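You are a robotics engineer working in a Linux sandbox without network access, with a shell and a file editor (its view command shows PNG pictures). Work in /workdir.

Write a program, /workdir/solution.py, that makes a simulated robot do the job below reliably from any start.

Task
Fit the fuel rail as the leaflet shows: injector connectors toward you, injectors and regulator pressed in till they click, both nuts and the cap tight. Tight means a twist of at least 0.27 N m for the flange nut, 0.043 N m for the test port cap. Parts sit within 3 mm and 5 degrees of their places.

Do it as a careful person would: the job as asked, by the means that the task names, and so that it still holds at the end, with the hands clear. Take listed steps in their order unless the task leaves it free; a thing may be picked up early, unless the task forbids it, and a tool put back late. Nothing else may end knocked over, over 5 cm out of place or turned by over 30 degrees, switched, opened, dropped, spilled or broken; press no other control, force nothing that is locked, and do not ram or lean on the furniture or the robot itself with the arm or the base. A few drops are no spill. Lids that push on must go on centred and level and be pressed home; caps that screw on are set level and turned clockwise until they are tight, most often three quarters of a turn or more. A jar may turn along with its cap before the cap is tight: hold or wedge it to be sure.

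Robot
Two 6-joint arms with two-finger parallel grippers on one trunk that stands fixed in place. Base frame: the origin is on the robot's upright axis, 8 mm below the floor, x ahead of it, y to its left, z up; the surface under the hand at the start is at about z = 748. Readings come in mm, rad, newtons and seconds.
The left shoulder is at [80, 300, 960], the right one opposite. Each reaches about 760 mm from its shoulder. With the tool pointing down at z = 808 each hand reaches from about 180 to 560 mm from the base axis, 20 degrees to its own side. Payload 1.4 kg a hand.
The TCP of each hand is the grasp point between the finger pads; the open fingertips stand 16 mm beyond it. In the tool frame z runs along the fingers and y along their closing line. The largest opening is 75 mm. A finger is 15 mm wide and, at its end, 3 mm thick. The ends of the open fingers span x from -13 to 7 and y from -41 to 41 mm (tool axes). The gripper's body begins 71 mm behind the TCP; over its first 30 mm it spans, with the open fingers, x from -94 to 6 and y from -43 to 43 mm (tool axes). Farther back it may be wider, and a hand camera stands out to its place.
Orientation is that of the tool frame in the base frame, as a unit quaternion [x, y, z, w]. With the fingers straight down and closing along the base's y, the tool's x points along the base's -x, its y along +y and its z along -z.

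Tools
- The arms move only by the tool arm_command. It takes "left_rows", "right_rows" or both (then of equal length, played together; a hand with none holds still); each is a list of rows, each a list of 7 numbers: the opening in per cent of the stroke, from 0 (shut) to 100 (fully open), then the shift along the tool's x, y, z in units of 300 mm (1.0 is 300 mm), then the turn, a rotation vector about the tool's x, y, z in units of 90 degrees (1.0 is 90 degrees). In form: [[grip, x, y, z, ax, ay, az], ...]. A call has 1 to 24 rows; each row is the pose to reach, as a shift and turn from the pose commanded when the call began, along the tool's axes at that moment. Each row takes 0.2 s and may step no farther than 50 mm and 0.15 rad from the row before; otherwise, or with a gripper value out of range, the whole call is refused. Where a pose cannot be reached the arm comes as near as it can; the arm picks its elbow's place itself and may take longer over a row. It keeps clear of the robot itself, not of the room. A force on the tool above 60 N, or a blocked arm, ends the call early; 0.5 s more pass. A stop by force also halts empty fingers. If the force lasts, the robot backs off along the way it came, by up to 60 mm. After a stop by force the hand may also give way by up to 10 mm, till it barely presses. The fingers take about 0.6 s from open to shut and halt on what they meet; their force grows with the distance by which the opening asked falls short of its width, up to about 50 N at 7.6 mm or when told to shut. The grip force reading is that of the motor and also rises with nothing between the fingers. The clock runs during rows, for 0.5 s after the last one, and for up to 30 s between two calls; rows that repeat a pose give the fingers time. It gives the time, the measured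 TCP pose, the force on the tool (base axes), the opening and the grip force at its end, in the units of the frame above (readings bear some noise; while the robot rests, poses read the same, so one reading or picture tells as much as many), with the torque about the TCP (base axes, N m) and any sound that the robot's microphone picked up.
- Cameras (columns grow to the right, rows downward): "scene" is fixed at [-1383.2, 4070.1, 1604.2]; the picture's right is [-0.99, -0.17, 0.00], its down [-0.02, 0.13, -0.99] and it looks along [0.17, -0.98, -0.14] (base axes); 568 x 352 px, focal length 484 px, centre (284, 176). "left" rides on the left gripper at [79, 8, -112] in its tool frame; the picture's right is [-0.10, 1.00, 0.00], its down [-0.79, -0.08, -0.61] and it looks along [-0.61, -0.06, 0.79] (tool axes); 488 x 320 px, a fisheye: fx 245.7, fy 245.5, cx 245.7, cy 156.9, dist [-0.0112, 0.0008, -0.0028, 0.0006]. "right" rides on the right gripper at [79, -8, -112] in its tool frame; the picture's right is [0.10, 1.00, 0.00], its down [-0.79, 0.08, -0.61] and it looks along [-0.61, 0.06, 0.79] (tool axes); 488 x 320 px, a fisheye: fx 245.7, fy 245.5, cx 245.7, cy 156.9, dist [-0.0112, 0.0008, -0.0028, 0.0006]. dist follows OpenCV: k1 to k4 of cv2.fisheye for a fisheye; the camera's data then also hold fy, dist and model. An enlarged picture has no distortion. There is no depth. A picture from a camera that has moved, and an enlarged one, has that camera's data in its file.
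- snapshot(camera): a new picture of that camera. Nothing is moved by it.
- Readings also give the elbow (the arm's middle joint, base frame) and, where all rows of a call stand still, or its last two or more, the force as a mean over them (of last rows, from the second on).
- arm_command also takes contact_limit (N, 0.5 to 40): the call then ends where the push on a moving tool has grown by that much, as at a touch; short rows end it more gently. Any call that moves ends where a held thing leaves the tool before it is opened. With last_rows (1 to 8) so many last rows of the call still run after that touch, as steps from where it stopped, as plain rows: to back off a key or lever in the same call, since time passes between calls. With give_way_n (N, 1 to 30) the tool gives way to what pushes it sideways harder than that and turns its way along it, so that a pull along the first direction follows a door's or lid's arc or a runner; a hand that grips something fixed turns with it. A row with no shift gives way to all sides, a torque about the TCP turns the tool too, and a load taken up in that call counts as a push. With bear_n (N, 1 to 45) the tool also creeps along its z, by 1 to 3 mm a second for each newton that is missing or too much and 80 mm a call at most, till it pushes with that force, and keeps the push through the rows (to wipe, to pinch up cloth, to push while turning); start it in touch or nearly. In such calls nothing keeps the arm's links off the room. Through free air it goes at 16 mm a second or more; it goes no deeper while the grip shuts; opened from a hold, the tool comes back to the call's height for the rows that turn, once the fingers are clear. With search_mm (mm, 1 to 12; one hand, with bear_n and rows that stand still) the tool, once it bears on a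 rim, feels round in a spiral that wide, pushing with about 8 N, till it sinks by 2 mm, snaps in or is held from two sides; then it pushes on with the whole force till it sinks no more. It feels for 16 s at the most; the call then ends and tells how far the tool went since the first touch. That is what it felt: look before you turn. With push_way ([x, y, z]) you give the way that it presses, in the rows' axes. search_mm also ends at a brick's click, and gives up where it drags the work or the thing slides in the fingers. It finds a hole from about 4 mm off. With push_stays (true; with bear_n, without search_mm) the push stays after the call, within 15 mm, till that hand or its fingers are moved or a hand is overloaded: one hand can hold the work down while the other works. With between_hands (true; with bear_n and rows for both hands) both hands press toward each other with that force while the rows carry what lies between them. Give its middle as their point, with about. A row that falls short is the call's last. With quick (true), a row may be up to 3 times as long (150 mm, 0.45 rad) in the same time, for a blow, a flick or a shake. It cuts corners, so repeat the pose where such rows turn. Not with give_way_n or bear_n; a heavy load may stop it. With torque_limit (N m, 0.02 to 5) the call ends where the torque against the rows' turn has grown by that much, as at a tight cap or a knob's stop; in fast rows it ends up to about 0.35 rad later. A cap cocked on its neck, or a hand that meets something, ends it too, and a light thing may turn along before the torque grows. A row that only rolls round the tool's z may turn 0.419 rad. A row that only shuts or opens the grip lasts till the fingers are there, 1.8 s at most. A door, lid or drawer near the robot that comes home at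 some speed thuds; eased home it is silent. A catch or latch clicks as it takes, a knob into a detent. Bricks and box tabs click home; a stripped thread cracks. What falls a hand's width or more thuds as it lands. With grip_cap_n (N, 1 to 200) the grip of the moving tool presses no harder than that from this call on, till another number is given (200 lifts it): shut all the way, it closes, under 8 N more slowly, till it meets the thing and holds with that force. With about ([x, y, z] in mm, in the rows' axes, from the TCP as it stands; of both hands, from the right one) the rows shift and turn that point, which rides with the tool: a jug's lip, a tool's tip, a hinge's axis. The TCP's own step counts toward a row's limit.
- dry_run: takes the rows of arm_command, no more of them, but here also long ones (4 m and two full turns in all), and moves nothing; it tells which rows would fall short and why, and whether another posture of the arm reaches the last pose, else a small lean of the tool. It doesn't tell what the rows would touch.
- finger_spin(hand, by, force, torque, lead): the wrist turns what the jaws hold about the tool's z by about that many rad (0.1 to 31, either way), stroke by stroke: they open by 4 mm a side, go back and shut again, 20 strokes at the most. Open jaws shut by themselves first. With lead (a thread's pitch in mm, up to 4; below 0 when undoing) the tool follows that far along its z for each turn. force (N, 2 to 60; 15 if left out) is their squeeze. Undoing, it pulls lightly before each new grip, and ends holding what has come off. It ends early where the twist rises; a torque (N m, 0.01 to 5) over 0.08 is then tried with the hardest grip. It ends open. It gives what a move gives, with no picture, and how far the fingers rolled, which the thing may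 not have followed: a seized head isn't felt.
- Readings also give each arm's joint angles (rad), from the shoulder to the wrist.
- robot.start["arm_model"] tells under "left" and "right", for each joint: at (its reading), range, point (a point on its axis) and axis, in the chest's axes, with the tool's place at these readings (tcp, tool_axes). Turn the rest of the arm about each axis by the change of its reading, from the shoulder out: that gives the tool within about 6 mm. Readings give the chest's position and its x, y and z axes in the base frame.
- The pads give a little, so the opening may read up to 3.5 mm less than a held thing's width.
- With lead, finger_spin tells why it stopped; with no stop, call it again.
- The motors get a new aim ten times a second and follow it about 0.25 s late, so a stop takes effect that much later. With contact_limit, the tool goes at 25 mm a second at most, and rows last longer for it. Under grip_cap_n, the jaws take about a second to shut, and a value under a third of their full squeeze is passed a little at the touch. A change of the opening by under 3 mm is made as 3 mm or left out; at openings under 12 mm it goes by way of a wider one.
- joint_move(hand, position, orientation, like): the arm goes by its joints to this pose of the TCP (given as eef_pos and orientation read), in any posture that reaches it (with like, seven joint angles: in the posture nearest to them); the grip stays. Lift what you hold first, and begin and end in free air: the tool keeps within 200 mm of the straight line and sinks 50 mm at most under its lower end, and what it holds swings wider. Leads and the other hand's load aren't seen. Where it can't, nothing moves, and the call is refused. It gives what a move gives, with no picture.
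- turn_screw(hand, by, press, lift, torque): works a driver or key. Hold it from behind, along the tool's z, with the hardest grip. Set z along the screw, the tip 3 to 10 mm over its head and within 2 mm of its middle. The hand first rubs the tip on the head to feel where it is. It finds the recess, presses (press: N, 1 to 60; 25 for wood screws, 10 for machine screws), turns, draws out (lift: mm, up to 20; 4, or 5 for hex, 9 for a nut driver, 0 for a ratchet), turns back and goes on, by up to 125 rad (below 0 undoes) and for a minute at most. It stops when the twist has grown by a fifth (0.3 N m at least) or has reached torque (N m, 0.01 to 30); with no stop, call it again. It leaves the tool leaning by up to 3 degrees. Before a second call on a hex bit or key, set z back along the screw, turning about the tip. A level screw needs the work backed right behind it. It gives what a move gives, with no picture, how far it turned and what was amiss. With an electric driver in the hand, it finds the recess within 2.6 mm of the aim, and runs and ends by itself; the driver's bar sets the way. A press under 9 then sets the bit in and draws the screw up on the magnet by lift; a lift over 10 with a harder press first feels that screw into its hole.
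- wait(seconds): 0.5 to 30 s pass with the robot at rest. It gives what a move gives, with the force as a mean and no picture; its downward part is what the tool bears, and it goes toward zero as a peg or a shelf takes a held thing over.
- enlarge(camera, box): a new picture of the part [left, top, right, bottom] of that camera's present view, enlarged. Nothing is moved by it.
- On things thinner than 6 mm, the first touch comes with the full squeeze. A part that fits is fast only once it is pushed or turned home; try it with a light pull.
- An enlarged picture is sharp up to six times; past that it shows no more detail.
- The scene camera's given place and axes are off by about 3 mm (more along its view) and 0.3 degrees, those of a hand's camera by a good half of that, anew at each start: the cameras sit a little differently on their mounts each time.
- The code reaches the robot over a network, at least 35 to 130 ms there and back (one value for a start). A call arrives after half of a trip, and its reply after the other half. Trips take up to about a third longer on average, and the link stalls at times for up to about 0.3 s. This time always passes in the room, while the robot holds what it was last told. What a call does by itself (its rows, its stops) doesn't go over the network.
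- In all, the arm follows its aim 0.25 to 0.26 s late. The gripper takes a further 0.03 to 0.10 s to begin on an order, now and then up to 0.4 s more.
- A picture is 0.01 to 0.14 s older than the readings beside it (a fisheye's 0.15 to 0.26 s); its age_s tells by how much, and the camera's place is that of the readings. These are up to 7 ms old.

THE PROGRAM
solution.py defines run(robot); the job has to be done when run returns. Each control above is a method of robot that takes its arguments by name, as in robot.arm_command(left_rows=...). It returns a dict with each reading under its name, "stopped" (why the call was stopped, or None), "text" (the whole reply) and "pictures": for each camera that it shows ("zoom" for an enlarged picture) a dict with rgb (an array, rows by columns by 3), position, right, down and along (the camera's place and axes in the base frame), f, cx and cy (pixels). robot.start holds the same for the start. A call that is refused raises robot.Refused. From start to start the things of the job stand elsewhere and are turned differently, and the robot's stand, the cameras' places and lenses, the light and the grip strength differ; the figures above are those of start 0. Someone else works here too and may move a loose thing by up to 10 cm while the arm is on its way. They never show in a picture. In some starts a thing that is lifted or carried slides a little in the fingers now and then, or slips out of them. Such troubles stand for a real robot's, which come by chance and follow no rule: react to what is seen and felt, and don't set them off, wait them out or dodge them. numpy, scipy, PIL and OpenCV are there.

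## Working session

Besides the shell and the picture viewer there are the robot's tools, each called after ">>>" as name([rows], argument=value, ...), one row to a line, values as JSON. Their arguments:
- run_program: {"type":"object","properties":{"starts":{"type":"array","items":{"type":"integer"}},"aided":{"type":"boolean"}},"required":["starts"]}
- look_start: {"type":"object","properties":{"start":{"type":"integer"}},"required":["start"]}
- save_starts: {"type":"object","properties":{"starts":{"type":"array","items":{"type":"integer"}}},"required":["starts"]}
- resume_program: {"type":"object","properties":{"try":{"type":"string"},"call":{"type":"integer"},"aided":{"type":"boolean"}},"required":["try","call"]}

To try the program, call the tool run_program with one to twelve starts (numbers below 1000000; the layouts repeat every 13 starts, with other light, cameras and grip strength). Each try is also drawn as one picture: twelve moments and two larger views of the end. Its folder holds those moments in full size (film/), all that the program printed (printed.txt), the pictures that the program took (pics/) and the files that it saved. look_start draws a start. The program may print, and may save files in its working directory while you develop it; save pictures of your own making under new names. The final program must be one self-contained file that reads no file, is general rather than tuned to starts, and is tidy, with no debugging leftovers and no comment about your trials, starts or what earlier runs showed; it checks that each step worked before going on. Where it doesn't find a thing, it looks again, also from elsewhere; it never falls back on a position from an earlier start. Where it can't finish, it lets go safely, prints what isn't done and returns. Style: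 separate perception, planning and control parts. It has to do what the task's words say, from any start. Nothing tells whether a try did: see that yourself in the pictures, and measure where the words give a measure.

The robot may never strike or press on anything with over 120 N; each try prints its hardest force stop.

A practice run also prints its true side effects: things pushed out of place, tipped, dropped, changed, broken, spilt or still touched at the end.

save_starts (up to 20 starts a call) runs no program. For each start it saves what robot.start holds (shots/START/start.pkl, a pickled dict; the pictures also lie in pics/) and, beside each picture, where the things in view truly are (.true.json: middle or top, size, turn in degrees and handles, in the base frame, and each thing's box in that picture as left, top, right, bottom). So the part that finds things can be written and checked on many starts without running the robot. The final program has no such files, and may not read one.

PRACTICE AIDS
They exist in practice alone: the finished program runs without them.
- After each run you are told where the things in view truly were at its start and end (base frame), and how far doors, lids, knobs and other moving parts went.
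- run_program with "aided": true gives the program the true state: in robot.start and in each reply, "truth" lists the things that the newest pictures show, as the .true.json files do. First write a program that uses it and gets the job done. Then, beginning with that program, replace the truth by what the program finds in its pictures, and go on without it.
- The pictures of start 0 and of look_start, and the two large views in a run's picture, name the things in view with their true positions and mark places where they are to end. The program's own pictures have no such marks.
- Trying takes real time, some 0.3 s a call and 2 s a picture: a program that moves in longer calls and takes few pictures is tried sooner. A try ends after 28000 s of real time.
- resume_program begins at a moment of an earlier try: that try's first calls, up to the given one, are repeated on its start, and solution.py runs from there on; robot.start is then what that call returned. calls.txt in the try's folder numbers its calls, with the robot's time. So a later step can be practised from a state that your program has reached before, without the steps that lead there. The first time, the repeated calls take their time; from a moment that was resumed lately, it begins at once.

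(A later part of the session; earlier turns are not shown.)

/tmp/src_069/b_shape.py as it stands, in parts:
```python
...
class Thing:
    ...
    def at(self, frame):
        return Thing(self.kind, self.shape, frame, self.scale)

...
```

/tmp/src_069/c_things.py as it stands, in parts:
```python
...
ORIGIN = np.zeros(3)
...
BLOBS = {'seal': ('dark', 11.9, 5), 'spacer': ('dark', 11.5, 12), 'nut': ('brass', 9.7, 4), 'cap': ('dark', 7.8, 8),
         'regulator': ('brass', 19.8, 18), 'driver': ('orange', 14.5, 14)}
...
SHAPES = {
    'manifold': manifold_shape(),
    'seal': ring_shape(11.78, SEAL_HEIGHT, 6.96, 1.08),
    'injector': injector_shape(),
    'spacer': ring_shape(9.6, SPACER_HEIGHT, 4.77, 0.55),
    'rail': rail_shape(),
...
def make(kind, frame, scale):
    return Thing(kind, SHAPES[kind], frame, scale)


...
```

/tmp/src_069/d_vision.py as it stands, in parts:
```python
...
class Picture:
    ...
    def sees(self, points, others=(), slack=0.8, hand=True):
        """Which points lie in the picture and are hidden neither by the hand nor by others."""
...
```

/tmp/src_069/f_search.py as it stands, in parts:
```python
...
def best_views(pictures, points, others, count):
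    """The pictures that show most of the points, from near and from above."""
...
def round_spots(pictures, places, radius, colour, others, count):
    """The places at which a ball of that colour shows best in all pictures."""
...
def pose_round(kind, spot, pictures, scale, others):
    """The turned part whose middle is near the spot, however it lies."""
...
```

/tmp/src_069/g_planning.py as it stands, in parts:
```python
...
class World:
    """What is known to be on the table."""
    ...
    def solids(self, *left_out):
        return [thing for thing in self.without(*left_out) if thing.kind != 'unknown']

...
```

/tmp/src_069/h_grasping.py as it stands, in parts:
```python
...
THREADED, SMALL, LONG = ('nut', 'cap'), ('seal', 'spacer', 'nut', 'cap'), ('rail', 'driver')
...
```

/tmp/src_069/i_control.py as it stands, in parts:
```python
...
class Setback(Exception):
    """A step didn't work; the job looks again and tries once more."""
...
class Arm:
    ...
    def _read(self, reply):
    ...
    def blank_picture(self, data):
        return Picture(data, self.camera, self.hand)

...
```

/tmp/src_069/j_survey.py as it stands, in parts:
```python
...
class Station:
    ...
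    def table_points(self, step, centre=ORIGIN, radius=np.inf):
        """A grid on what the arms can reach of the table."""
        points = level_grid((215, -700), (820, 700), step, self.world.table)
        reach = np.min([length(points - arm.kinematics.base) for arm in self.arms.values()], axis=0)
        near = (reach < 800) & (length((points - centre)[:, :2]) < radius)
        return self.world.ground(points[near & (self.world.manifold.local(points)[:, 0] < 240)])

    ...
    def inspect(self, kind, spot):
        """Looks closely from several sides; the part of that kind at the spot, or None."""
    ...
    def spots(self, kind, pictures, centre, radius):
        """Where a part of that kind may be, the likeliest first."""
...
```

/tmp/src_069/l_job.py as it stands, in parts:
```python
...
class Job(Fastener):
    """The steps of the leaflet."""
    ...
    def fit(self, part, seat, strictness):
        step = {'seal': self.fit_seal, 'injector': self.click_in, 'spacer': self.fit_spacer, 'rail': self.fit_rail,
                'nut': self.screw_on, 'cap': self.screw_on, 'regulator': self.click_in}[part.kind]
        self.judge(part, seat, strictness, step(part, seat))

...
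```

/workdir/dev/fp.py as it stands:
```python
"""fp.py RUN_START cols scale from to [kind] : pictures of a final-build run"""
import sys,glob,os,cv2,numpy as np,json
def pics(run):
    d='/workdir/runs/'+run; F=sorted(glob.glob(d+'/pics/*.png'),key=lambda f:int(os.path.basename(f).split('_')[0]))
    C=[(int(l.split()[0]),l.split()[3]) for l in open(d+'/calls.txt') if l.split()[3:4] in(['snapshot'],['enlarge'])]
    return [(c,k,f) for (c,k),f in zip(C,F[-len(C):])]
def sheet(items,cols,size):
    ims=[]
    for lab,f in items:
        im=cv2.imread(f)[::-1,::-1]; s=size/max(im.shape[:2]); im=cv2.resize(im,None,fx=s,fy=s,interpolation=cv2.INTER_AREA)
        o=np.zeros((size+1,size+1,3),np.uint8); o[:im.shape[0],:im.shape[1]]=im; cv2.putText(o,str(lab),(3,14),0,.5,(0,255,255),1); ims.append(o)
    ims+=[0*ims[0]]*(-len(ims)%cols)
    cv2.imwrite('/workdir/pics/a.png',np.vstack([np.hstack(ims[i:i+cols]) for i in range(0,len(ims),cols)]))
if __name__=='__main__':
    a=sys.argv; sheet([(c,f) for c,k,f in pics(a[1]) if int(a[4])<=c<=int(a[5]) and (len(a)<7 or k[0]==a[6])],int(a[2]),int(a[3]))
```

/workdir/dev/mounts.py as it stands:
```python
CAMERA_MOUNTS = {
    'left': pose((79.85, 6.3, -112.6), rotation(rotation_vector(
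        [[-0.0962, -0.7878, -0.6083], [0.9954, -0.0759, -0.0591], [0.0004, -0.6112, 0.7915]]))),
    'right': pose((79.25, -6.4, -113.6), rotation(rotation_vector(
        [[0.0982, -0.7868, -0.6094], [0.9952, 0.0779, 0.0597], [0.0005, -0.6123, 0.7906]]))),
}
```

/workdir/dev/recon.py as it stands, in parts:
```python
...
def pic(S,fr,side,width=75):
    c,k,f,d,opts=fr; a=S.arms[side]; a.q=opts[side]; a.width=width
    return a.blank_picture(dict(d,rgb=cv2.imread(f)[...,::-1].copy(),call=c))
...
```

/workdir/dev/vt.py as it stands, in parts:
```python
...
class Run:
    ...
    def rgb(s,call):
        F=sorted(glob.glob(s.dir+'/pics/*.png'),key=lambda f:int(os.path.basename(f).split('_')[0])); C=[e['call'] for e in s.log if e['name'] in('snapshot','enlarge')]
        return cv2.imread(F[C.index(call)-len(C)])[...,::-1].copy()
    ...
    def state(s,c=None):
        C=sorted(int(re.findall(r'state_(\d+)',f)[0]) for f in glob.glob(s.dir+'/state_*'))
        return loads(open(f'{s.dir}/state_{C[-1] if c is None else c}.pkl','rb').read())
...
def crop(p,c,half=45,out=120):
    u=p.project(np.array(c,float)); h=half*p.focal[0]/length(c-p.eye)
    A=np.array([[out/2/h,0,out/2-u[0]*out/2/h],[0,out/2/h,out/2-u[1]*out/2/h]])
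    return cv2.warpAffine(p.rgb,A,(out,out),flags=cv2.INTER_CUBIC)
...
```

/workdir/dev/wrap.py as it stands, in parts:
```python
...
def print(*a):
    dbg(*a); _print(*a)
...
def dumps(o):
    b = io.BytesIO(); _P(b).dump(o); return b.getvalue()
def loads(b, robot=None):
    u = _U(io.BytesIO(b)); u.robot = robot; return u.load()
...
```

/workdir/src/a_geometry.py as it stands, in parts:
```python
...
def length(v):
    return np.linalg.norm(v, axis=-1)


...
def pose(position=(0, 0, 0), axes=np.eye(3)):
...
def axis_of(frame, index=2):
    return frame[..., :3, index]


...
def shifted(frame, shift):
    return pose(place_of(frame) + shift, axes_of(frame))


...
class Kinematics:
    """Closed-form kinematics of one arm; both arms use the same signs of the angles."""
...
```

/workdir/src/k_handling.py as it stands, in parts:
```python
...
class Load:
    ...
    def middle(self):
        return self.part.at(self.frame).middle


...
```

View /workdir/pics/a.png

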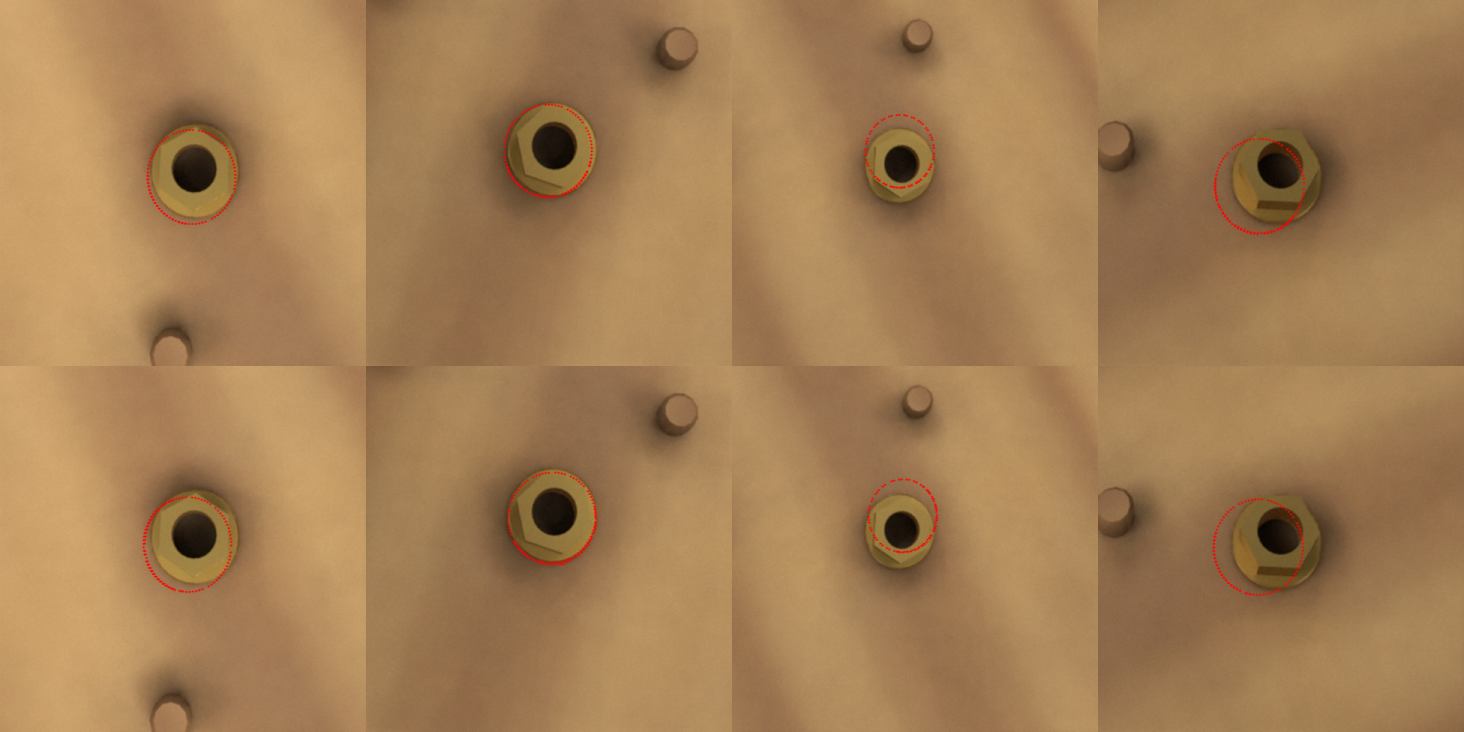

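```bash
cd /workdir && cat dev/ins.py; cat > /tmp/t3.py <<'E'
exec(open('/workdir/dev/recon.py').read())
S,F=loads(open('/tmp/recon_155.pkl','rb').read()); w=S.world
w.things=[t for t in w.things if t.kind not in('seal','spacer','nut')]
by={f[0]:f for f in F}; true=np.array([469.,-311,758]); near=np.array([435.,-356,757])
for calls,r in (((900,902),50),((900,902,928,931),140),((900,902,928,931,943,946,948),140)):
    P=[pic(S,by[c],'right') for c in calls]
    colour, size = BLOBS['nut'][0], np.array(BLOBS['nut'][1:]) * w.scale
    places = S.table_points(size[0] / 4.5, near, r) + size[1] * Z
    for spot in round_spots(P, places, size[0], colour, w.solids(), 9):
        views = best_views(P, spot[None], w.solids(), 4); fit,m=pose_round('nut', spot, views, w.scale, w.solids())
        print('  ',spot,'%.0f'%length((spot-true)[:2]),'%.2f'%m,fit.count,axis_of(fit.thing.frame),fit.thing.middle-spot)
sheet([crop(p,true,70,300) for p in P],4,1)
E
time python3 /tmp/t3.py; ls runs | awk -F_ '{print $1}' | uniq -c | tail -22 | tr '\n' ' '
```

```text
import re,sys,glob,numpy as np
np.set_printoptions(precision=1,suppress=True)
V=lambda l:[np.array(x.split(),float) for x in re.findall(r'\[([-0-9. ]+)\]',l)[1:]]
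n=0
for f in sorted(sum((glob.glob(f'/workdir/runs/{r}_*/dbg.txt') for r in sys.argv[1:]),[])):
    at=None
    for l in open(f):
        w=l.split()
        if len(w)<2: continue
        if w[1]=='plan' and len(w)>4: kind,hop=w[2],w[4]; at=None
        if w[1]=='at' and w[2].startswith('-') and w[2]!='-3.5': at=V(l)[0]
        if w[1]=='lowered' and at is not None:
            p,F=V(l); n+=1
            if at[2]>-5.6 or p[2]>3.5 or np.hypot(*p[:2])>3: print(f.split('/')[3][-2:],w[0],kind[:3],hop,at,p,F)
            at=None
print(n)
round [0.23 0.18 0.16 0.15 0.14 0.14 0.14 0.13 0.13]
   [ 404.4  -380.12  757.25] 95 0.48 40 [-0.05 -0.82 -0.57] [-0.22 -6.5  -3.95]
   [ 442.28 -375.92  757.04] 70 0.49 46 [ 0.02 -0.99  0.15] [ -6.61 -14.95  -5.5 ]
   [ 461.22 -394.86  741.95] 84 0.30 26 [-0.06  0.99 -0.12] [-0.19 -5.61 -6.34]
   [ 423.34 -399.06  741.95] 99 0.32 25 [ 0.08 -0.98  0.19] [-2.11  5.29  4.96]
   [ 400.19 -352.77  757.24] 80 0.57 54 [-0.99 -0.1   0.09] [-12.66   4.63  -1.02]
   [ 398.09 -325.41  757.23] 72 0.53 54 [-0.99 -0.13  0.1 ] [-13.28   5.86   4.6 ]
   [ 423.34 -378.02  757.14] 81 0.32 39 [-0.11  0.99 -0.03] [ 0.49 -6.96 -7.26]
   [ 478.06 -371.71  756.85] 61 0.42 43 [ 0.11 -0.98  0.15] [ -4.36 -15.42  -5.92]
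   [ 461.22 -373.81  756.94] 63 0.31 53 [-0.98 -0.17 -0.13] [-4.99  0.3   5.7 ]
round [0.24 0.21 0.21 0.2  0.18 0.18 0.17 0.17 0.17]
   [ 467.53 -310.68  756.85] 2 0.70 71 [-0.15 -0.19 -0.97] [ 0.36  2.5  -3.35]
   [ 391.77 -266.48  757.2 ] 89 0.62 55 [-0.05  0.59 -0.8 ] [ -0.32   5.42 -11.87]
   [ 404.4  -382.23  757.25] 96 0.46 69 [-0.11  0.99  0.06] [ -3.2   -5.16 -11.75]
   [ 541.19 -365.39  756.51] 90 0.42 48 [ 0.89  0.01 -0.46] [-3.84 -3.19  5.29]
   [ 497.   -409.59  741.95] 102 0.47 41 [-0.23 -0.96  0.15] [  0.11 -14.59  -6.2 ]
   [ 570.65 -382.23  741.95] 124 0.44 50 [ 0.05 -0.98  0.2 ] [-5.54  2.2   6.85]
   [ 551.71 -279.11  756.37] 89 0.71 50 [0.11 0.05 0.99] [ 0.9  -0.19 -9.02]
   [ 442.28 -378.02  757.04] 72 0.58 51 [-0.11  0.99  0.  ] [  3.91  -5.78 -10.23]
   [ 497.   -230.71  741.95] 85 0.43 42 [ 0.1  -0.94 -0.33] [ 5.63  9.34 -6.58]
round [0.25 0.24 0.22 0.19 0.18 0.18 0.17 0.17 0.17]
   [ 469.64 -310.68  756.83] 1 0.70 73 [-0.02  0.12 -0.99] [-2.81  2.73 -1.58]
   [ 406.5  -382.23  757.24] 95 0.62 59 [1.   0.08 0.02] [ -7.73  -1.55 -14.51]
   [ 391.77 -266.48  757.2 ] 89 0.49 116 [ 1.   0.1 -0. ] [-12.29  -1.62  -0.06]
   [ 562.23 -384.33  741.95] 119 0.48 76 [ 0.06 -1.    0.06] [ 9.65  4.99 -1.5 ]
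   [ 515.94 -388.54  741.95] 91 0.39 47 [ 0.14 -0.98 -0.13] [-8.8   4.27  0.48]
   [ 444.38 -378.02  757.03] 71 0.46 110 [-0.1   0.99 -0.02] [ -7.06 -14.71   0.56]
   [ 497.   -407.48  741.95] 100 0.43 102 [-0.06  1.   -0.03] [ 2.12  9.86 -8.72]
   [ 435.97 -262.28  756.97] 59 0.56 45 [ 0.08 -0.98 -0.17] [ -9.39   6.04 -11.6 ]
   [ 484.37 -392.75  741.95] 83 0.52 62 [ 0.09 -0.87 -0.48] [ 8.23 10.05  0.63]
      1 049       1 050       1 051      12 052       4 053       4 054      12 055      12 056       1 057      12 058      12 059       8 060       9 061       9 062       1 063       9 064       8 065       9 066       1 067       1 068       1 069      10 070 
real	0m16.023s
user	0m16.603s
sys	0m0.164s
```

View /workdir/pics/a.png

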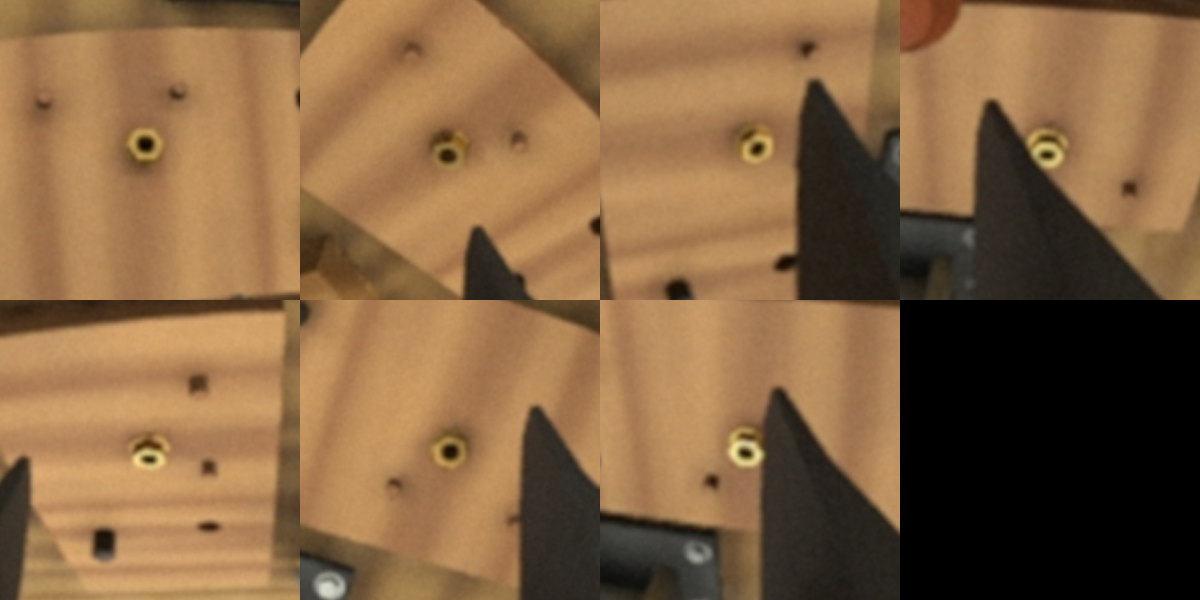

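```bash
cd /workdir && cat > /tmp/t4.py <<'E'
exec(open('/workdir/dev/vt.py').read())
out=[]
for d in sorted(glob.glob('/workdir/runs/05[2-9]_*')+glob.glob('/workdir/runs/06*')):
    if not os.path.exists(d+'/log.pkl') or not glob.glob(d+'/pics/*.png'): continue
    log,N=pickle.load(open(d+'/log.pkl','rb'))
    I=[loads(b) for b in N if b'inspect' in b[:60]]
    I=[n for k,n in enumerate(I) if k+1==len(I) or len(I[k+1]['pictures'])<=len(n['pictures'])]
    R=Run.__new__(Run); R.dir,R.log=d,log
    for n in I:
        if n['kind'] in SMALL+('regulator',):
            n['run']=os.path.basename(d); n['rgbs']=[cv2.imencode('.png',R.rgb(p.call))[1].tobytes() for p in n['pictures']]; out.append(dumps(n))
            if n['kind'] in SMALL: print(n['run'],n['call'],n['kind'],len(n['pictures']),'%.2f'%n['merit'],end=' | ')
pickle.dump(out,open('/tmp/insp.pkl','wb')); print(len(out))
E
time python3 /tmp/t4.py; python3 dev/fp.py 070_start155 7 200 889 952 e
```

```text
052_start41 793 nut 2 0.84 | 052_start47 287 seal 2 0.20 | 052_start47 303 seal 2 0.77 | 052_start47 335 seal 4 0.55 | 055_start69 392 seal 2 0.01 | 055_start69 400 seal 2 0.00 | 055_start69 404 seal 2 0.00 | 055_start69 408 seal 2 0.00 | 055_start69 418 seal 2 0.00 | 055_start69 426 seal 4 0.52 | 055_start69 430 seal 2 0.00 | 055_start69 440 seal 1 0.00 | 055_start69 519 seal 2 0.00 | 055_start69 525 seal 2 0.30 | 055_start69 533 seal 4 0.38 | 055_start69 677 seal 2 0.00 | 055_start69 686 seal 4 0.51 | 055_start69 695 seal 4 0.48 | 055_start69 779 seal 3 0.00 | 055_start69 786 seal 2 0.00 | 055_start72 307 seal 2 0.00 | 055_start72 315 seal 2 0.28 | 055_start72 322 seal 3 0.00 | 055_start72 326 seal 2 0.00 | 055_start72 337 seal 2 0.00 | 055_start72 341 seal 2 0.00 | 055_start72 348 seal 3 0.00 | 055_start72 360 seal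 2 0.00 | 055_start72 434 seal 2 0.00 | 055_start72 627 seal 2 0.00 | 055_start72 633 seal 2 0.74 | 055_start72 722 seal 2 0.00 | 055_start72 729 seal 3 0.25 | 055_start72 744 seal 2 0.00 | 055_start72 760 seal 4 0.00 | 055_start72 764 seal 2 0.22 | 055_start72 835 seal 2 0.29 | 055_start72 845 seal 4 0.17 | 055_start72 905 seal 2 0.00 | 055_start72 994 seal 2 0.00 | 055_start72 1000 seal 3 0.00 | 055_start72 1011 seal 3 0.09 | 055_start72 1090 seal 3 0.00 | 056_start65 711 seal 4 0.54 | 056_start65 721 seal 2 0.82 | 056_start74 243 seal 2 0.00 | 056_start74 251 seal 2 0.00 | 056_start74 259 seal 4 0.41 | 056_start74 270 seal 2 0.84 | 056_start79 135 seal 2 0.03 | 056_start79 143 seal 2 0.00 | 056_start79 153 seal 4 0.40 | 056_start79 159 seal 2 0.00 | 056_start79 174 seal 3 0.00 | 056_start79 190 seal 2 0.00 | 056_start79 254 seal 2 0.00 | 056_start79 264 seal 4 0.53 | 056_start79 322 seal 2 0.00 | 056_start79 518 seal 2 0.82 | 056_start83 1043 nut 2 0.89 | 058_start91 977 nut 2 0.87 | 058_start92 1034 cap 2 0.00 | 058_start92 1049 cap 4 0.56 | 058_start92 1053 cap 2 0.65 | 058_start92 1091 cap 4 0.59 | 058_start92 1120 cap 4 0.44 | 058_start92 1130 cap 4 0.00 | 058_start92 1141 cap 4 0.24 | 058_start92 1158 cap 4 0.55 | 058_start92 1166 cap 3 0.00 | 058_start92 1177 cap 4 0.55 | 058_start92 1247 cap 3 0.00 | 058_start92 1253 cap 2 0.09 | 058_start92 1325 cap 4 0.60 | 058_start92 1334 cap 2 0.64 | 058_start92 1554 cap 2 0.64 | 058_start92 1657 cap 2 0.64 | 058_start92 1851 cap 2 0.63 | 058_start92 2369 cap 2 0.66 | 058_start96 344 seal 2 0.00 | 058_start96 352 seal 2 0.00 | 058_start96 363 seal 2 0.87 | 058_start97 791 nut 2 0.86 | 059_start99 241 seal 2 0.02 | 059_start99 250 seal 2 0.85 | 060_start114 976 cap 2 0.00 | 060_start114 986 cap 2 0.00 | 060_start114 998 cap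 2 0.84 | 061_start118 411 seal 2 0.00 | 061_start118 420 seal 2 0.00 | 061_start118 424 seal 2 0.64 | 061_start118 430 seal 2 0.00 | 061_start118 438 seal 2 0.22 | 061_start118 442 seal 2 0.00 | 061_start118 446 seal 2 0.00 | 061_start118 457 seal 2 0.86 | 061_start118 942 nut 2 0.87 | 061_start119 220 seal 2 0.01 | 061_start119 229 seal 2 0.87 | 062_start129 180 seal 2 0.00 | 062_start129 188 seal 2 0.00 | 062_start129 193 seal 2 0.00 | 062_start129 198 seal 2 0.84 | 062_start133 771 nut 2 0.07 | 062_start133 784 nut 3 0.00 | 062_start133 788 nut 2 0.13 | 062_start133 792 nut 2 0.00 | 062_start133 804 nut 2 0.83 | 064_start135 605 seal 2 0.85 | 064_start135 653 seal 2 0.01 | 064_start135 664 seal 2 0.00 | 064_start135 673 seal 2 0.86 | 064_start139 170 seal 3 0.81 | 064_start139 207 seal 2 0.83 | 064_start139 940 nut 3 0.25 | 064_start139 950 nut 3 0.11 | 064_start139 956 nut 3 0.00 | 064_start139 969 nut 2 0.87 | 064_start141 352 seal 4 0.49 | 064_start141 363 seal 3 0.00 | 064_start141 369 seal 2 0.00 | 064_start141 375 seal 2 0.13 | 064_start141 395 seal 2 0.00 | 064_start141 412 seal 3 0.00 | 064_start141 483 seal 2 0.00 | 064_start141 492 seal 4 0.31 | 064_start141 564 seal 2 0.00 | 064_start141 574 seal 3 0.00 | 064_start142 868 nut 3 0.28 | 064_start142 876 nut 2 0.00 | 064_start142 886 nut 4 0.40 | 064_start142 895 nut 4 0.57 | 064_start142 905 nut 4 0.56 | 064_start142 939 nut 2 0.62 | 064_start142 945 nut 2 0.69 | 064_start142 967 nut 4 0.44 | 064_start142 978 nut 4 0.57 | 064_start142 1000 nut 4 0.53 | 064_start142 1006 nut 2 0.67 | 064_start142 1021 nut 2 0.00 | 064_start142 1028 nut 3 0.00 | 064_start142 1040 nut 3 0.00 | 064_start142 1056 nut 2 0.00 | 064_start142 1147 nut 2 0.83 | 065_start133 146 seal 2 0.03 | 065_start133 154 seal 2 0.00 | 065_start133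 163 seal 4 0.00 | 065_start133 169 seal 3 0.00 | 065_start133 178 seal 2 0.85 | 066_start149 828 nut 2 0.14 | 066_start149 841 nut 4 0.60 | 066_start149 851 nut 4 0.60 | 066_start149 861 nut 4 0.39 | 066_start149 871 nut 2 0.85 | 066_start150 287 seal 2 0.00 | 066_start150 295 seal 2 0.00 | 066_start150 299 seal 2 0.00 | 066_start150 312 seal 2 0.88 | 346
real	0m27.008s
user	0m22.755s
sys	0m1.323s
```

View /workdir/pics/a.png

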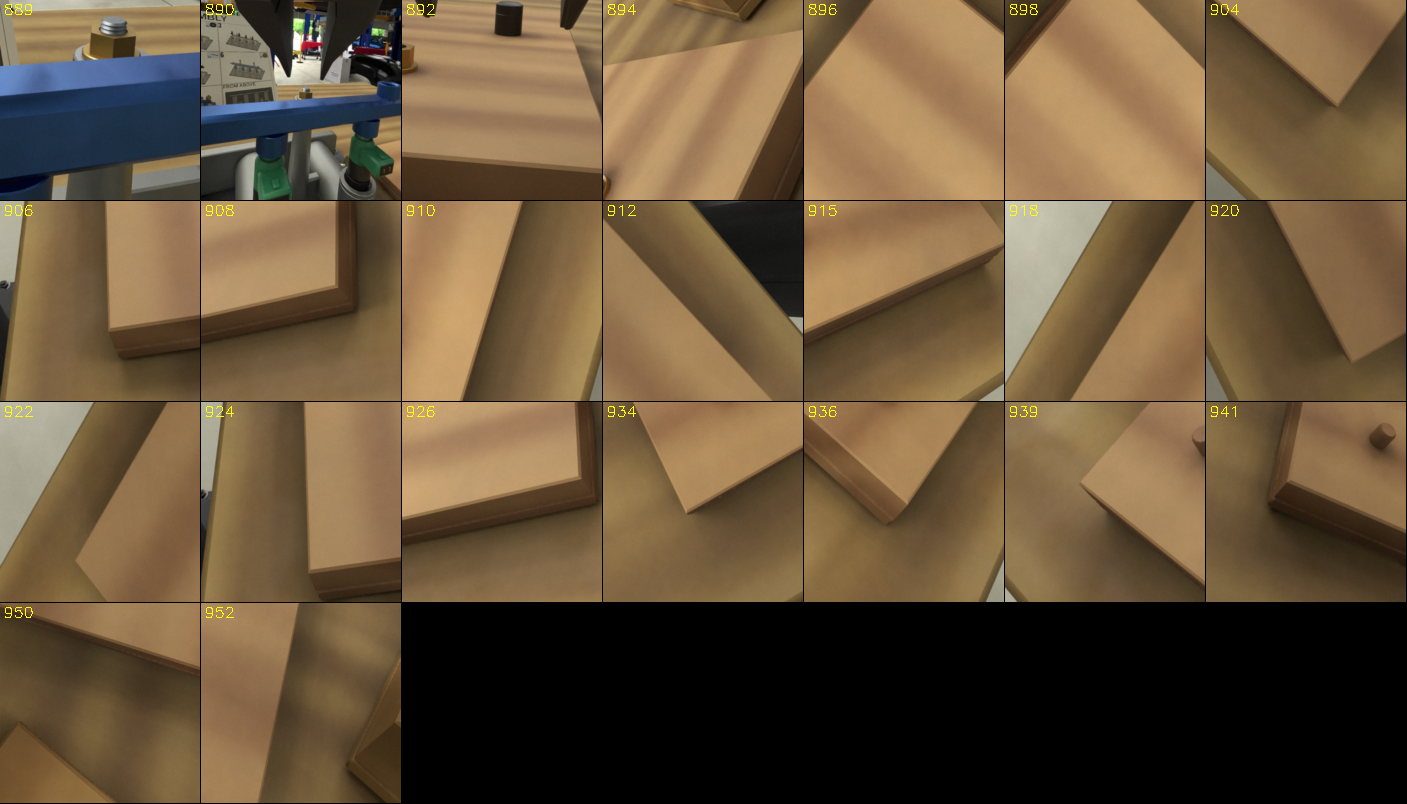

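```bash
cd /workdir && cp -r src /workdir/dev/src_070 && cat > dev/mkbench.py <<'E'
"""builds /tmp/close.pkl and /tmp/wide.pkl from recorded searches for small parts"""
exec(open('/workdir/dev/recon.py').read())
enc=lambda im:cv2.imencode('.png',im)[1].tobytes()
I=[loads(b) for b in pickle.load(open('/tmp/insp.pkl','rb'))]; I=[n for n in I if n['kind'] in SMALL]
wide=[]
for n in I:
    if n['merit']>0.73:
        R=Run(n['run']+'/')
        if not glob.glob(R.dir+'/state_*'): continue
        S=R.state()
        for a in S.arms.values(): a.model.local=ORIGIN
        mine=[m for m in I if m['run']==n['run'] and m['call']<=n['call'] and m['kind']==n['kind']]
        k=len(mine)-1
        while k>0 and mine[k-1]['merit']<=0.73 and mine[k]['call']-mine[k-1]['call']<100: k-=1
        lo=mine[k]['call']-22
        R.log_all=R.log; out=[]; last={}
        for e in R.log:
            if 'left_joint angles' in e['reply']: last=e['reply']
            if e['name']=='snapshot' and lo<=e['call']<=n['call']:
                arm=S.arms[e['kw']['camera']]; arm.column=None; arm._read(last); d=dict(e['reply']['pictures'][arm.side]); d['rgb']=np.zeros((320,488,3),np.uint8); p=arm.blank_picture(d)
                if p.sees(n['thing'].middle[None],n['others'])[0] and length(p.eye-n['thing'].middle)<470 and len(out)<4: p.rgb=R.rgb(e['call']); out.append(p)
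        if out: wide.append(dumps(dict(run=n['run'],call=n['call'],kind=n['kind'],thing=n['thing'],others=n['others'],pictures=out,rgbs=[enc(p.rgb) for p in out])))
S,F=loads(open('/tmp/recon_155.pkl','rb').read()); w=S.world
w.things=[t for t in w.things if t.kind not in('seal','spacer','nut')]; by={f[0]:f for f in F}
for dz in (0,4,8):
    others=[t.at(shifted(t.frame,dz*Z*(t.kind in('parts block','cap')))) for t in w.solids()]
    nut=make('nut',pose((469.,-311,753+dz)),w.scale)
    P=[pic(S,by[c],'right') for c in (1210,1213,1215,1218)]
    I.append(dict(run='070_start155',call=dz,kind='nut',spot=nut.middle+[2,-2,0],thing=nut,merit=1,others=others,pictures=P,rgbs=[enc(p.rgb) for p in P]))
    P=[pic(S,by[c],'right') for c in (900,902,928,931)]
    wide.append(dumps(dict(I[-1],pictures=P,rgbs=[enc(p.rgb) for p in P])))
pickle.dump([dumps(n) for n in I],open('/tmp/close.pkl','wb')); pickle.dump(wide,open('/tmp/wide.pkl','wb')); print(len(I),len(wide))
E
cat > dev/bench.py <<'E'
"""bench.py close|wide HALF [kinds]"""
exec(open('/workdir/dev/vt.py').read())
def dbg(*a): pass
def cases(name,half=None,kinds=SMALL):
    for b in pickle.load(open(f'/tmp/{name}.pkl','rb'))[slice(None) if half is None else slice(half,None,2)]:
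        n=loads(b)
        if n['kind'] not in kinds: continue
        for p,r in zip(n['pictures'],n['rgbs']): p.rgb=cv2.imdecode(np.frombuffer(r,np.uint8),1)
        S=Job.__new__(Job); S.world=w=World(); O=[t for t in n['others'] if t.kind in SHAPES]; w.manifold=O[0]; w.things=list(O[1:])
        class A: pass
        S.arms={}
        for s in ('left','right'): S.arms[s]=A(); S.arms[s].kinematics=Kinematics(s); S.arms[s].side=s
        yield S,n
def replay(S,n):
    P=list(n['pictures']); seen=[]
    def view(*a,**k):
        if not P: raise Setback('')
        a=S.arms['left']; a.look=lambda *a:P.pop(0); return a
    S.view=view; globals()['note']=lambda tag,**k:seen.append(k)
    return S.inspect(n['kind'],n['spot']),seen[-1]
if sys.argv[0].endswith('bench.py'):
  out=[]
  for S,n in cases(sys.argv[1],int(sys.argv[2]),sys.argv[3].split(',') if len(sys.argv)>3 else SMALL):
    if sys.argv[1]=='close':
        t,k=replay(S,n); out.append((n['run'][9:],n['call'],n['kind'],n['merit'],k['merit'],t is not None,axis_of(n['thing'].frame)[2],axis_of(k['thing'].frame)[2],k['thing'].frame))
    else:
        r=[]
        for m in sorted({min(2,len(n['pictures'])),len(n['pictures'])}):
            sp=S.spots(n['kind'],n['pictures'][:m],n['thing'].middle+[30,30,0],140)
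            r.append(next((str(k) for k,s in enumerate(sp) if length((s-n['thing'].middle)[:2])<12),'-'))
        out.append((n['run'][9:],n['call'],n['kind'],''.join(r)))
  pickle.dump(out,open(f'/tmp/b_{sys.argv[1]}{sys.argv[2]}.pkl','wb'))
E
cat > dev/bench.sh <<'E'
export OMP_NUM_THREADS=1 OPENBLAS_NUM_THREADS=1
python3 /workdir/dev/bench.py $1 0 $2 & python3 /workdir/dev/bench.py $1 1 $2; wait
python3 - $1 <<'F'
import pickle,sys
o=sum((pickle.load(open(f'/tmp/b_{sys.argv[1]}{h}.pkl','rb')) for h in (0,1)),[])
for kind in ('seal','spacer','nut','cap'):
    r=[x for x in o if x[2]==kind]
    if not r: continue
    if sys.argv[1]=='wide': print(kind,' '.join(f'{x[0]}:{x[3]}' for x in sorted(r)))
    else:
        print(kind,'TRUE',' '.join('%s/%d:%.2f'%(x[0],x[1],x[4])+('(%.1f>%.1f)'%x[6:8] if abs(x[6]-x[7])>.25 and kind!='seal' else '') for x in sorted(r,key=lambda x:x[4]) if x[3]>.73))
        print(kind,'rest',' '.join('%s/%d:%.2f'%(x[0],x[1],x[4]) for x in sorted(r,key=lambda x:-x[4]) if x[3]<=.73 and x[4]>.45))
F
E
time python3 dev/mkbench.py && time bash dev/bench.sh wide && time bash dev/bench.sh close
```

```text
161 23
seal 118:00 119:0 129:0 133:00 135:00 150:00 65:- 74:00 79:0 96:00 99:0
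nut 118:0 139:00 142:00 149:00 155:00 155:00 155:01 41:0 83:00 91:00 97:0
cap 114:00
seal TRUE 47/303:0.00 72/633:0.00 139/170:0.79 65/721:0.82 79/518:0.82 139/207:0.84 129/198:0.84 133/178:0.84 74/270:0.85 135/605:0.85 99/250:0.85 118/457:0.86 135/673:0.86 96/363:0.87 119/229:0.88 150/312:0.88
seal rest 47/335:0.88 79/143:0.83 135/664:0.80 135/653:0.76 141/352:0.76 118/420:0.68 118/424:0.63 72/722:0.59 69/695:0.58 129/180:0.56 72/994:0.56 69/400:0.55 65/711:0.52 141/412:0.51 79/153:0.50 79/135:0.49 79/190:0.49 74/243:0.47
nut TRUE 155/0:0.00(1.0>-1.0) 155/8:0.00 155/4:0.00 41/793:0.82 133/804:0.83 142/1147:0.83 149/871:0.85 97/791:0.86 91/977:0.87 139/969:0.87 118/942:0.87 83/1043:0.89
nut rest 142/945:0.69 142/1006:0.67 142/939:0.62 142/905:0.56
cap TRUE 114/998:0.84
cap rest 92/2369:0.70 92/1253:0.68 92/1334:0.65 92/1554:0.65 92/1657:0.64 92/1851:0.63 92/1053:0.61 92/1049:0.61 92/1130:0.57 92/1091:0.57 92/1325:0.56
real	0m8.955s
user	0m7.535s
sys	0m1.321s

real	1m37.744s
user	2m50.545s
sys	0m0.356s

real	3m15.445s
user	6m11.781s
sys	0m1.197s
```

```bash
cd /workdir && grep -n "settle(\|pose_round(\|pose_part(" src/*.py && grep -n "def circle" -A8 src/b_shape.py && grep -n "def lathe" -A26 src/b_shape.py && grep -n "def edge_points" -A26 src/b_shape.py && cat dev/ed.py
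```

```text
src/f_search.py:179:def settle(starts, pictures, others, merit=likeness):
src/f_search.py:245:    return settle(starts, pictures, others, lambda fit, *_: (2 * fit.match + colours(fit.thing.frame[None])[0]) / 3)
src/f_search.py:248:def pose_round(kind, spot, pictures, scale, others):
src/f_search.py:259:    return settle([start for _, start in starts[:6]], pictures, others)
src/f_search.py:293:            found.append(settle([start for _, start in starts[:10]], views, others))
src/f_search.py:297:def pose_part(kind, spot, pictures, scale, others):
src/f_search.py:301:    found = pose_round(kind, spot, pictures, scale, others)
src/f_search.py:306:            if (aside := pose_round(kind, place, pictures, scale, others))[1] > 0.66:
src/j_survey.py:172:            fit, merit = pose_part(kind, spot, pictures, world.scale, world.solids())
src/j_survey.py:191:            guesses += [pose_round(kind, spot, views, world.scale, world.solids())] if views else []
src/j_survey.py:239:                if not world.of_kind('regulator') and views and settle([upright], views, world.solids())[1] > 0.4:
src/k_handling.py:97:            fit, merit = pose_part(part.kind, arm.held.middle, pictures, part.scale, self.world.solids(part))
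39:    def circle(self, centre, axis, radius):
40-        u = square_to(axis)
41-        v = np.cross(axis, u)
42-        angle = 2 * np.pi * self._stations(2 * np.pi * radius)[:, None]
43-        self._mark(centre + radius * (np.cos(angle) * u + np.sin(angle) * v),
44-                   np.cos(angle) * v - np.sin(angle) * u, 2 * np.pi * radius)
45-
46-    def lathe(self, origin, axis, profile):
47-        """A turned body.  Profile rows are (radius, height, flags): 'o' shows the circle
46:    def lathe(self, origin, axis, profile):
47-        """A turned body.  Profile rows are (radius, height, flags): 'o' shows the circle
48-        there, '|' the outline from there to the next row."""
49-        origin = np.array(origin, float)
50-        for (r0, z0, flags), following in zip(profile, profile[1:] + [None]):
51-            if 'o' in flags:
52-                self.circle(origin + z0 * axis, axis, r0)
53-            if following is None:
54-                break
55-            r1, z1 = following[:2]
56-            z1 = z1 if abs(z1 - z0) > 1e-3 else z0 + 1e-3
57-            self.cones = np.vstack([self.cones, [*origin, *axis, r0, z0, r1, z1]])
58-            if '|' in flags:
59-                span = np.hypot(r1 - r0, z1 - z0)
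60-                part = self._stations(span)
61-                for side in (-1, 1):
62-                    self._mark(origin + (z0 + part[:, None] * (z1 - z0)) * axis, axis, span,
63-                               r0 + part * (r1 - r0), (r1 - r0) / (z1 - z0), side)
64-
65-    def hull(self, corners):
66-        self.hulls.append(np.unique(np.round(ConvexHull(corners).equations, 6), axis=0))
67-
68-    def block(self, low, high):
69-        """A box that hides things and is to be avoided."""
70-        self.hull([(x, y, z) for x in (low[0], high[0]) for y in (low[1], high[1]) for z in (low[2], high[2])])
71-        self.box(low, high)
72-
82:    def edge_points(self, eye):
83-        """Edge samples as seen from eye: points, tangents, points to test for sight, validity."""
84-        points, tangents = self.edges[:, :3].copy(), self.edges[:, 3:6].copy()
85-        probes, valid = points.copy(), np.ones(len(points), bool)
86-        rows = np.flatnonzero(self.edges[:, 8])
87-        centre, axis = points[rows], tangents[rows]
88-        radius, slope, side = self.edges[rows, 6:9].T
89-        height = dot(eye - centre, axis)
90-        across = eye - centre - height[:, None] * axis
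91-        cosine = (radius + slope * height) / np.maximum(length(across), 1e-6)
92-        valid[rows] = np.abs(cosine) < 0.95
93-        sine = side * np.sqrt(np.maximum(1 - cosine ** 2, 0))
94-        radial = cosine[:, None] * unit(across) + sine[:, None] * np.cross(axis, unit(across))
95-        points[rows] = centre + radius[:, None] * radial
96-        probes[rows] = points[rows] + 0.1 * radial
97-        tangents[rows] = unit(axis + slope[:, None] * radial)
98-        return points, tangents, probes, valid
99-
100-    def first_hit(self, eye, rays):
101-        """Distance along each ray from eye to the nearest surface."""
102-        nearest = np.full(len(rays), np.inf)
103-        if len(self.cones):
104-            origin, axis = self.cones[:, :3], self.cones[:, 3:6]
105-            r0, z0, r1, z1 = self.cones[:, 6:].T
106-            middle = origin + axis * (z0 + z1)[:, None] / 2 - eye
107-            bound = np.maximum(r0, r1) ** 2 + (z1 - z0) ** 2 / 4
108-            ray, cone = np.nonzero(dot(middle, middle) - (rays @ middle.T) ** 2 < bound)
import re
def sub(f,a,b,n=1):
    f='/workdir/'+(f if '/' in f else f'src/{f}.py'); s=open(f).read(); assert a in s,(f,a); open(f,'w').write(s.replace(a,b,n))
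def between(f,a,b,new):
    f='/workdir/'+(f if '/' in f else f'src/{f}.py'); s=open(f).read(); i=s.index(a); j=s.index(b,i+1) if b else len(s); open(f,'w').write(s[:i]+new+s[j:])
```

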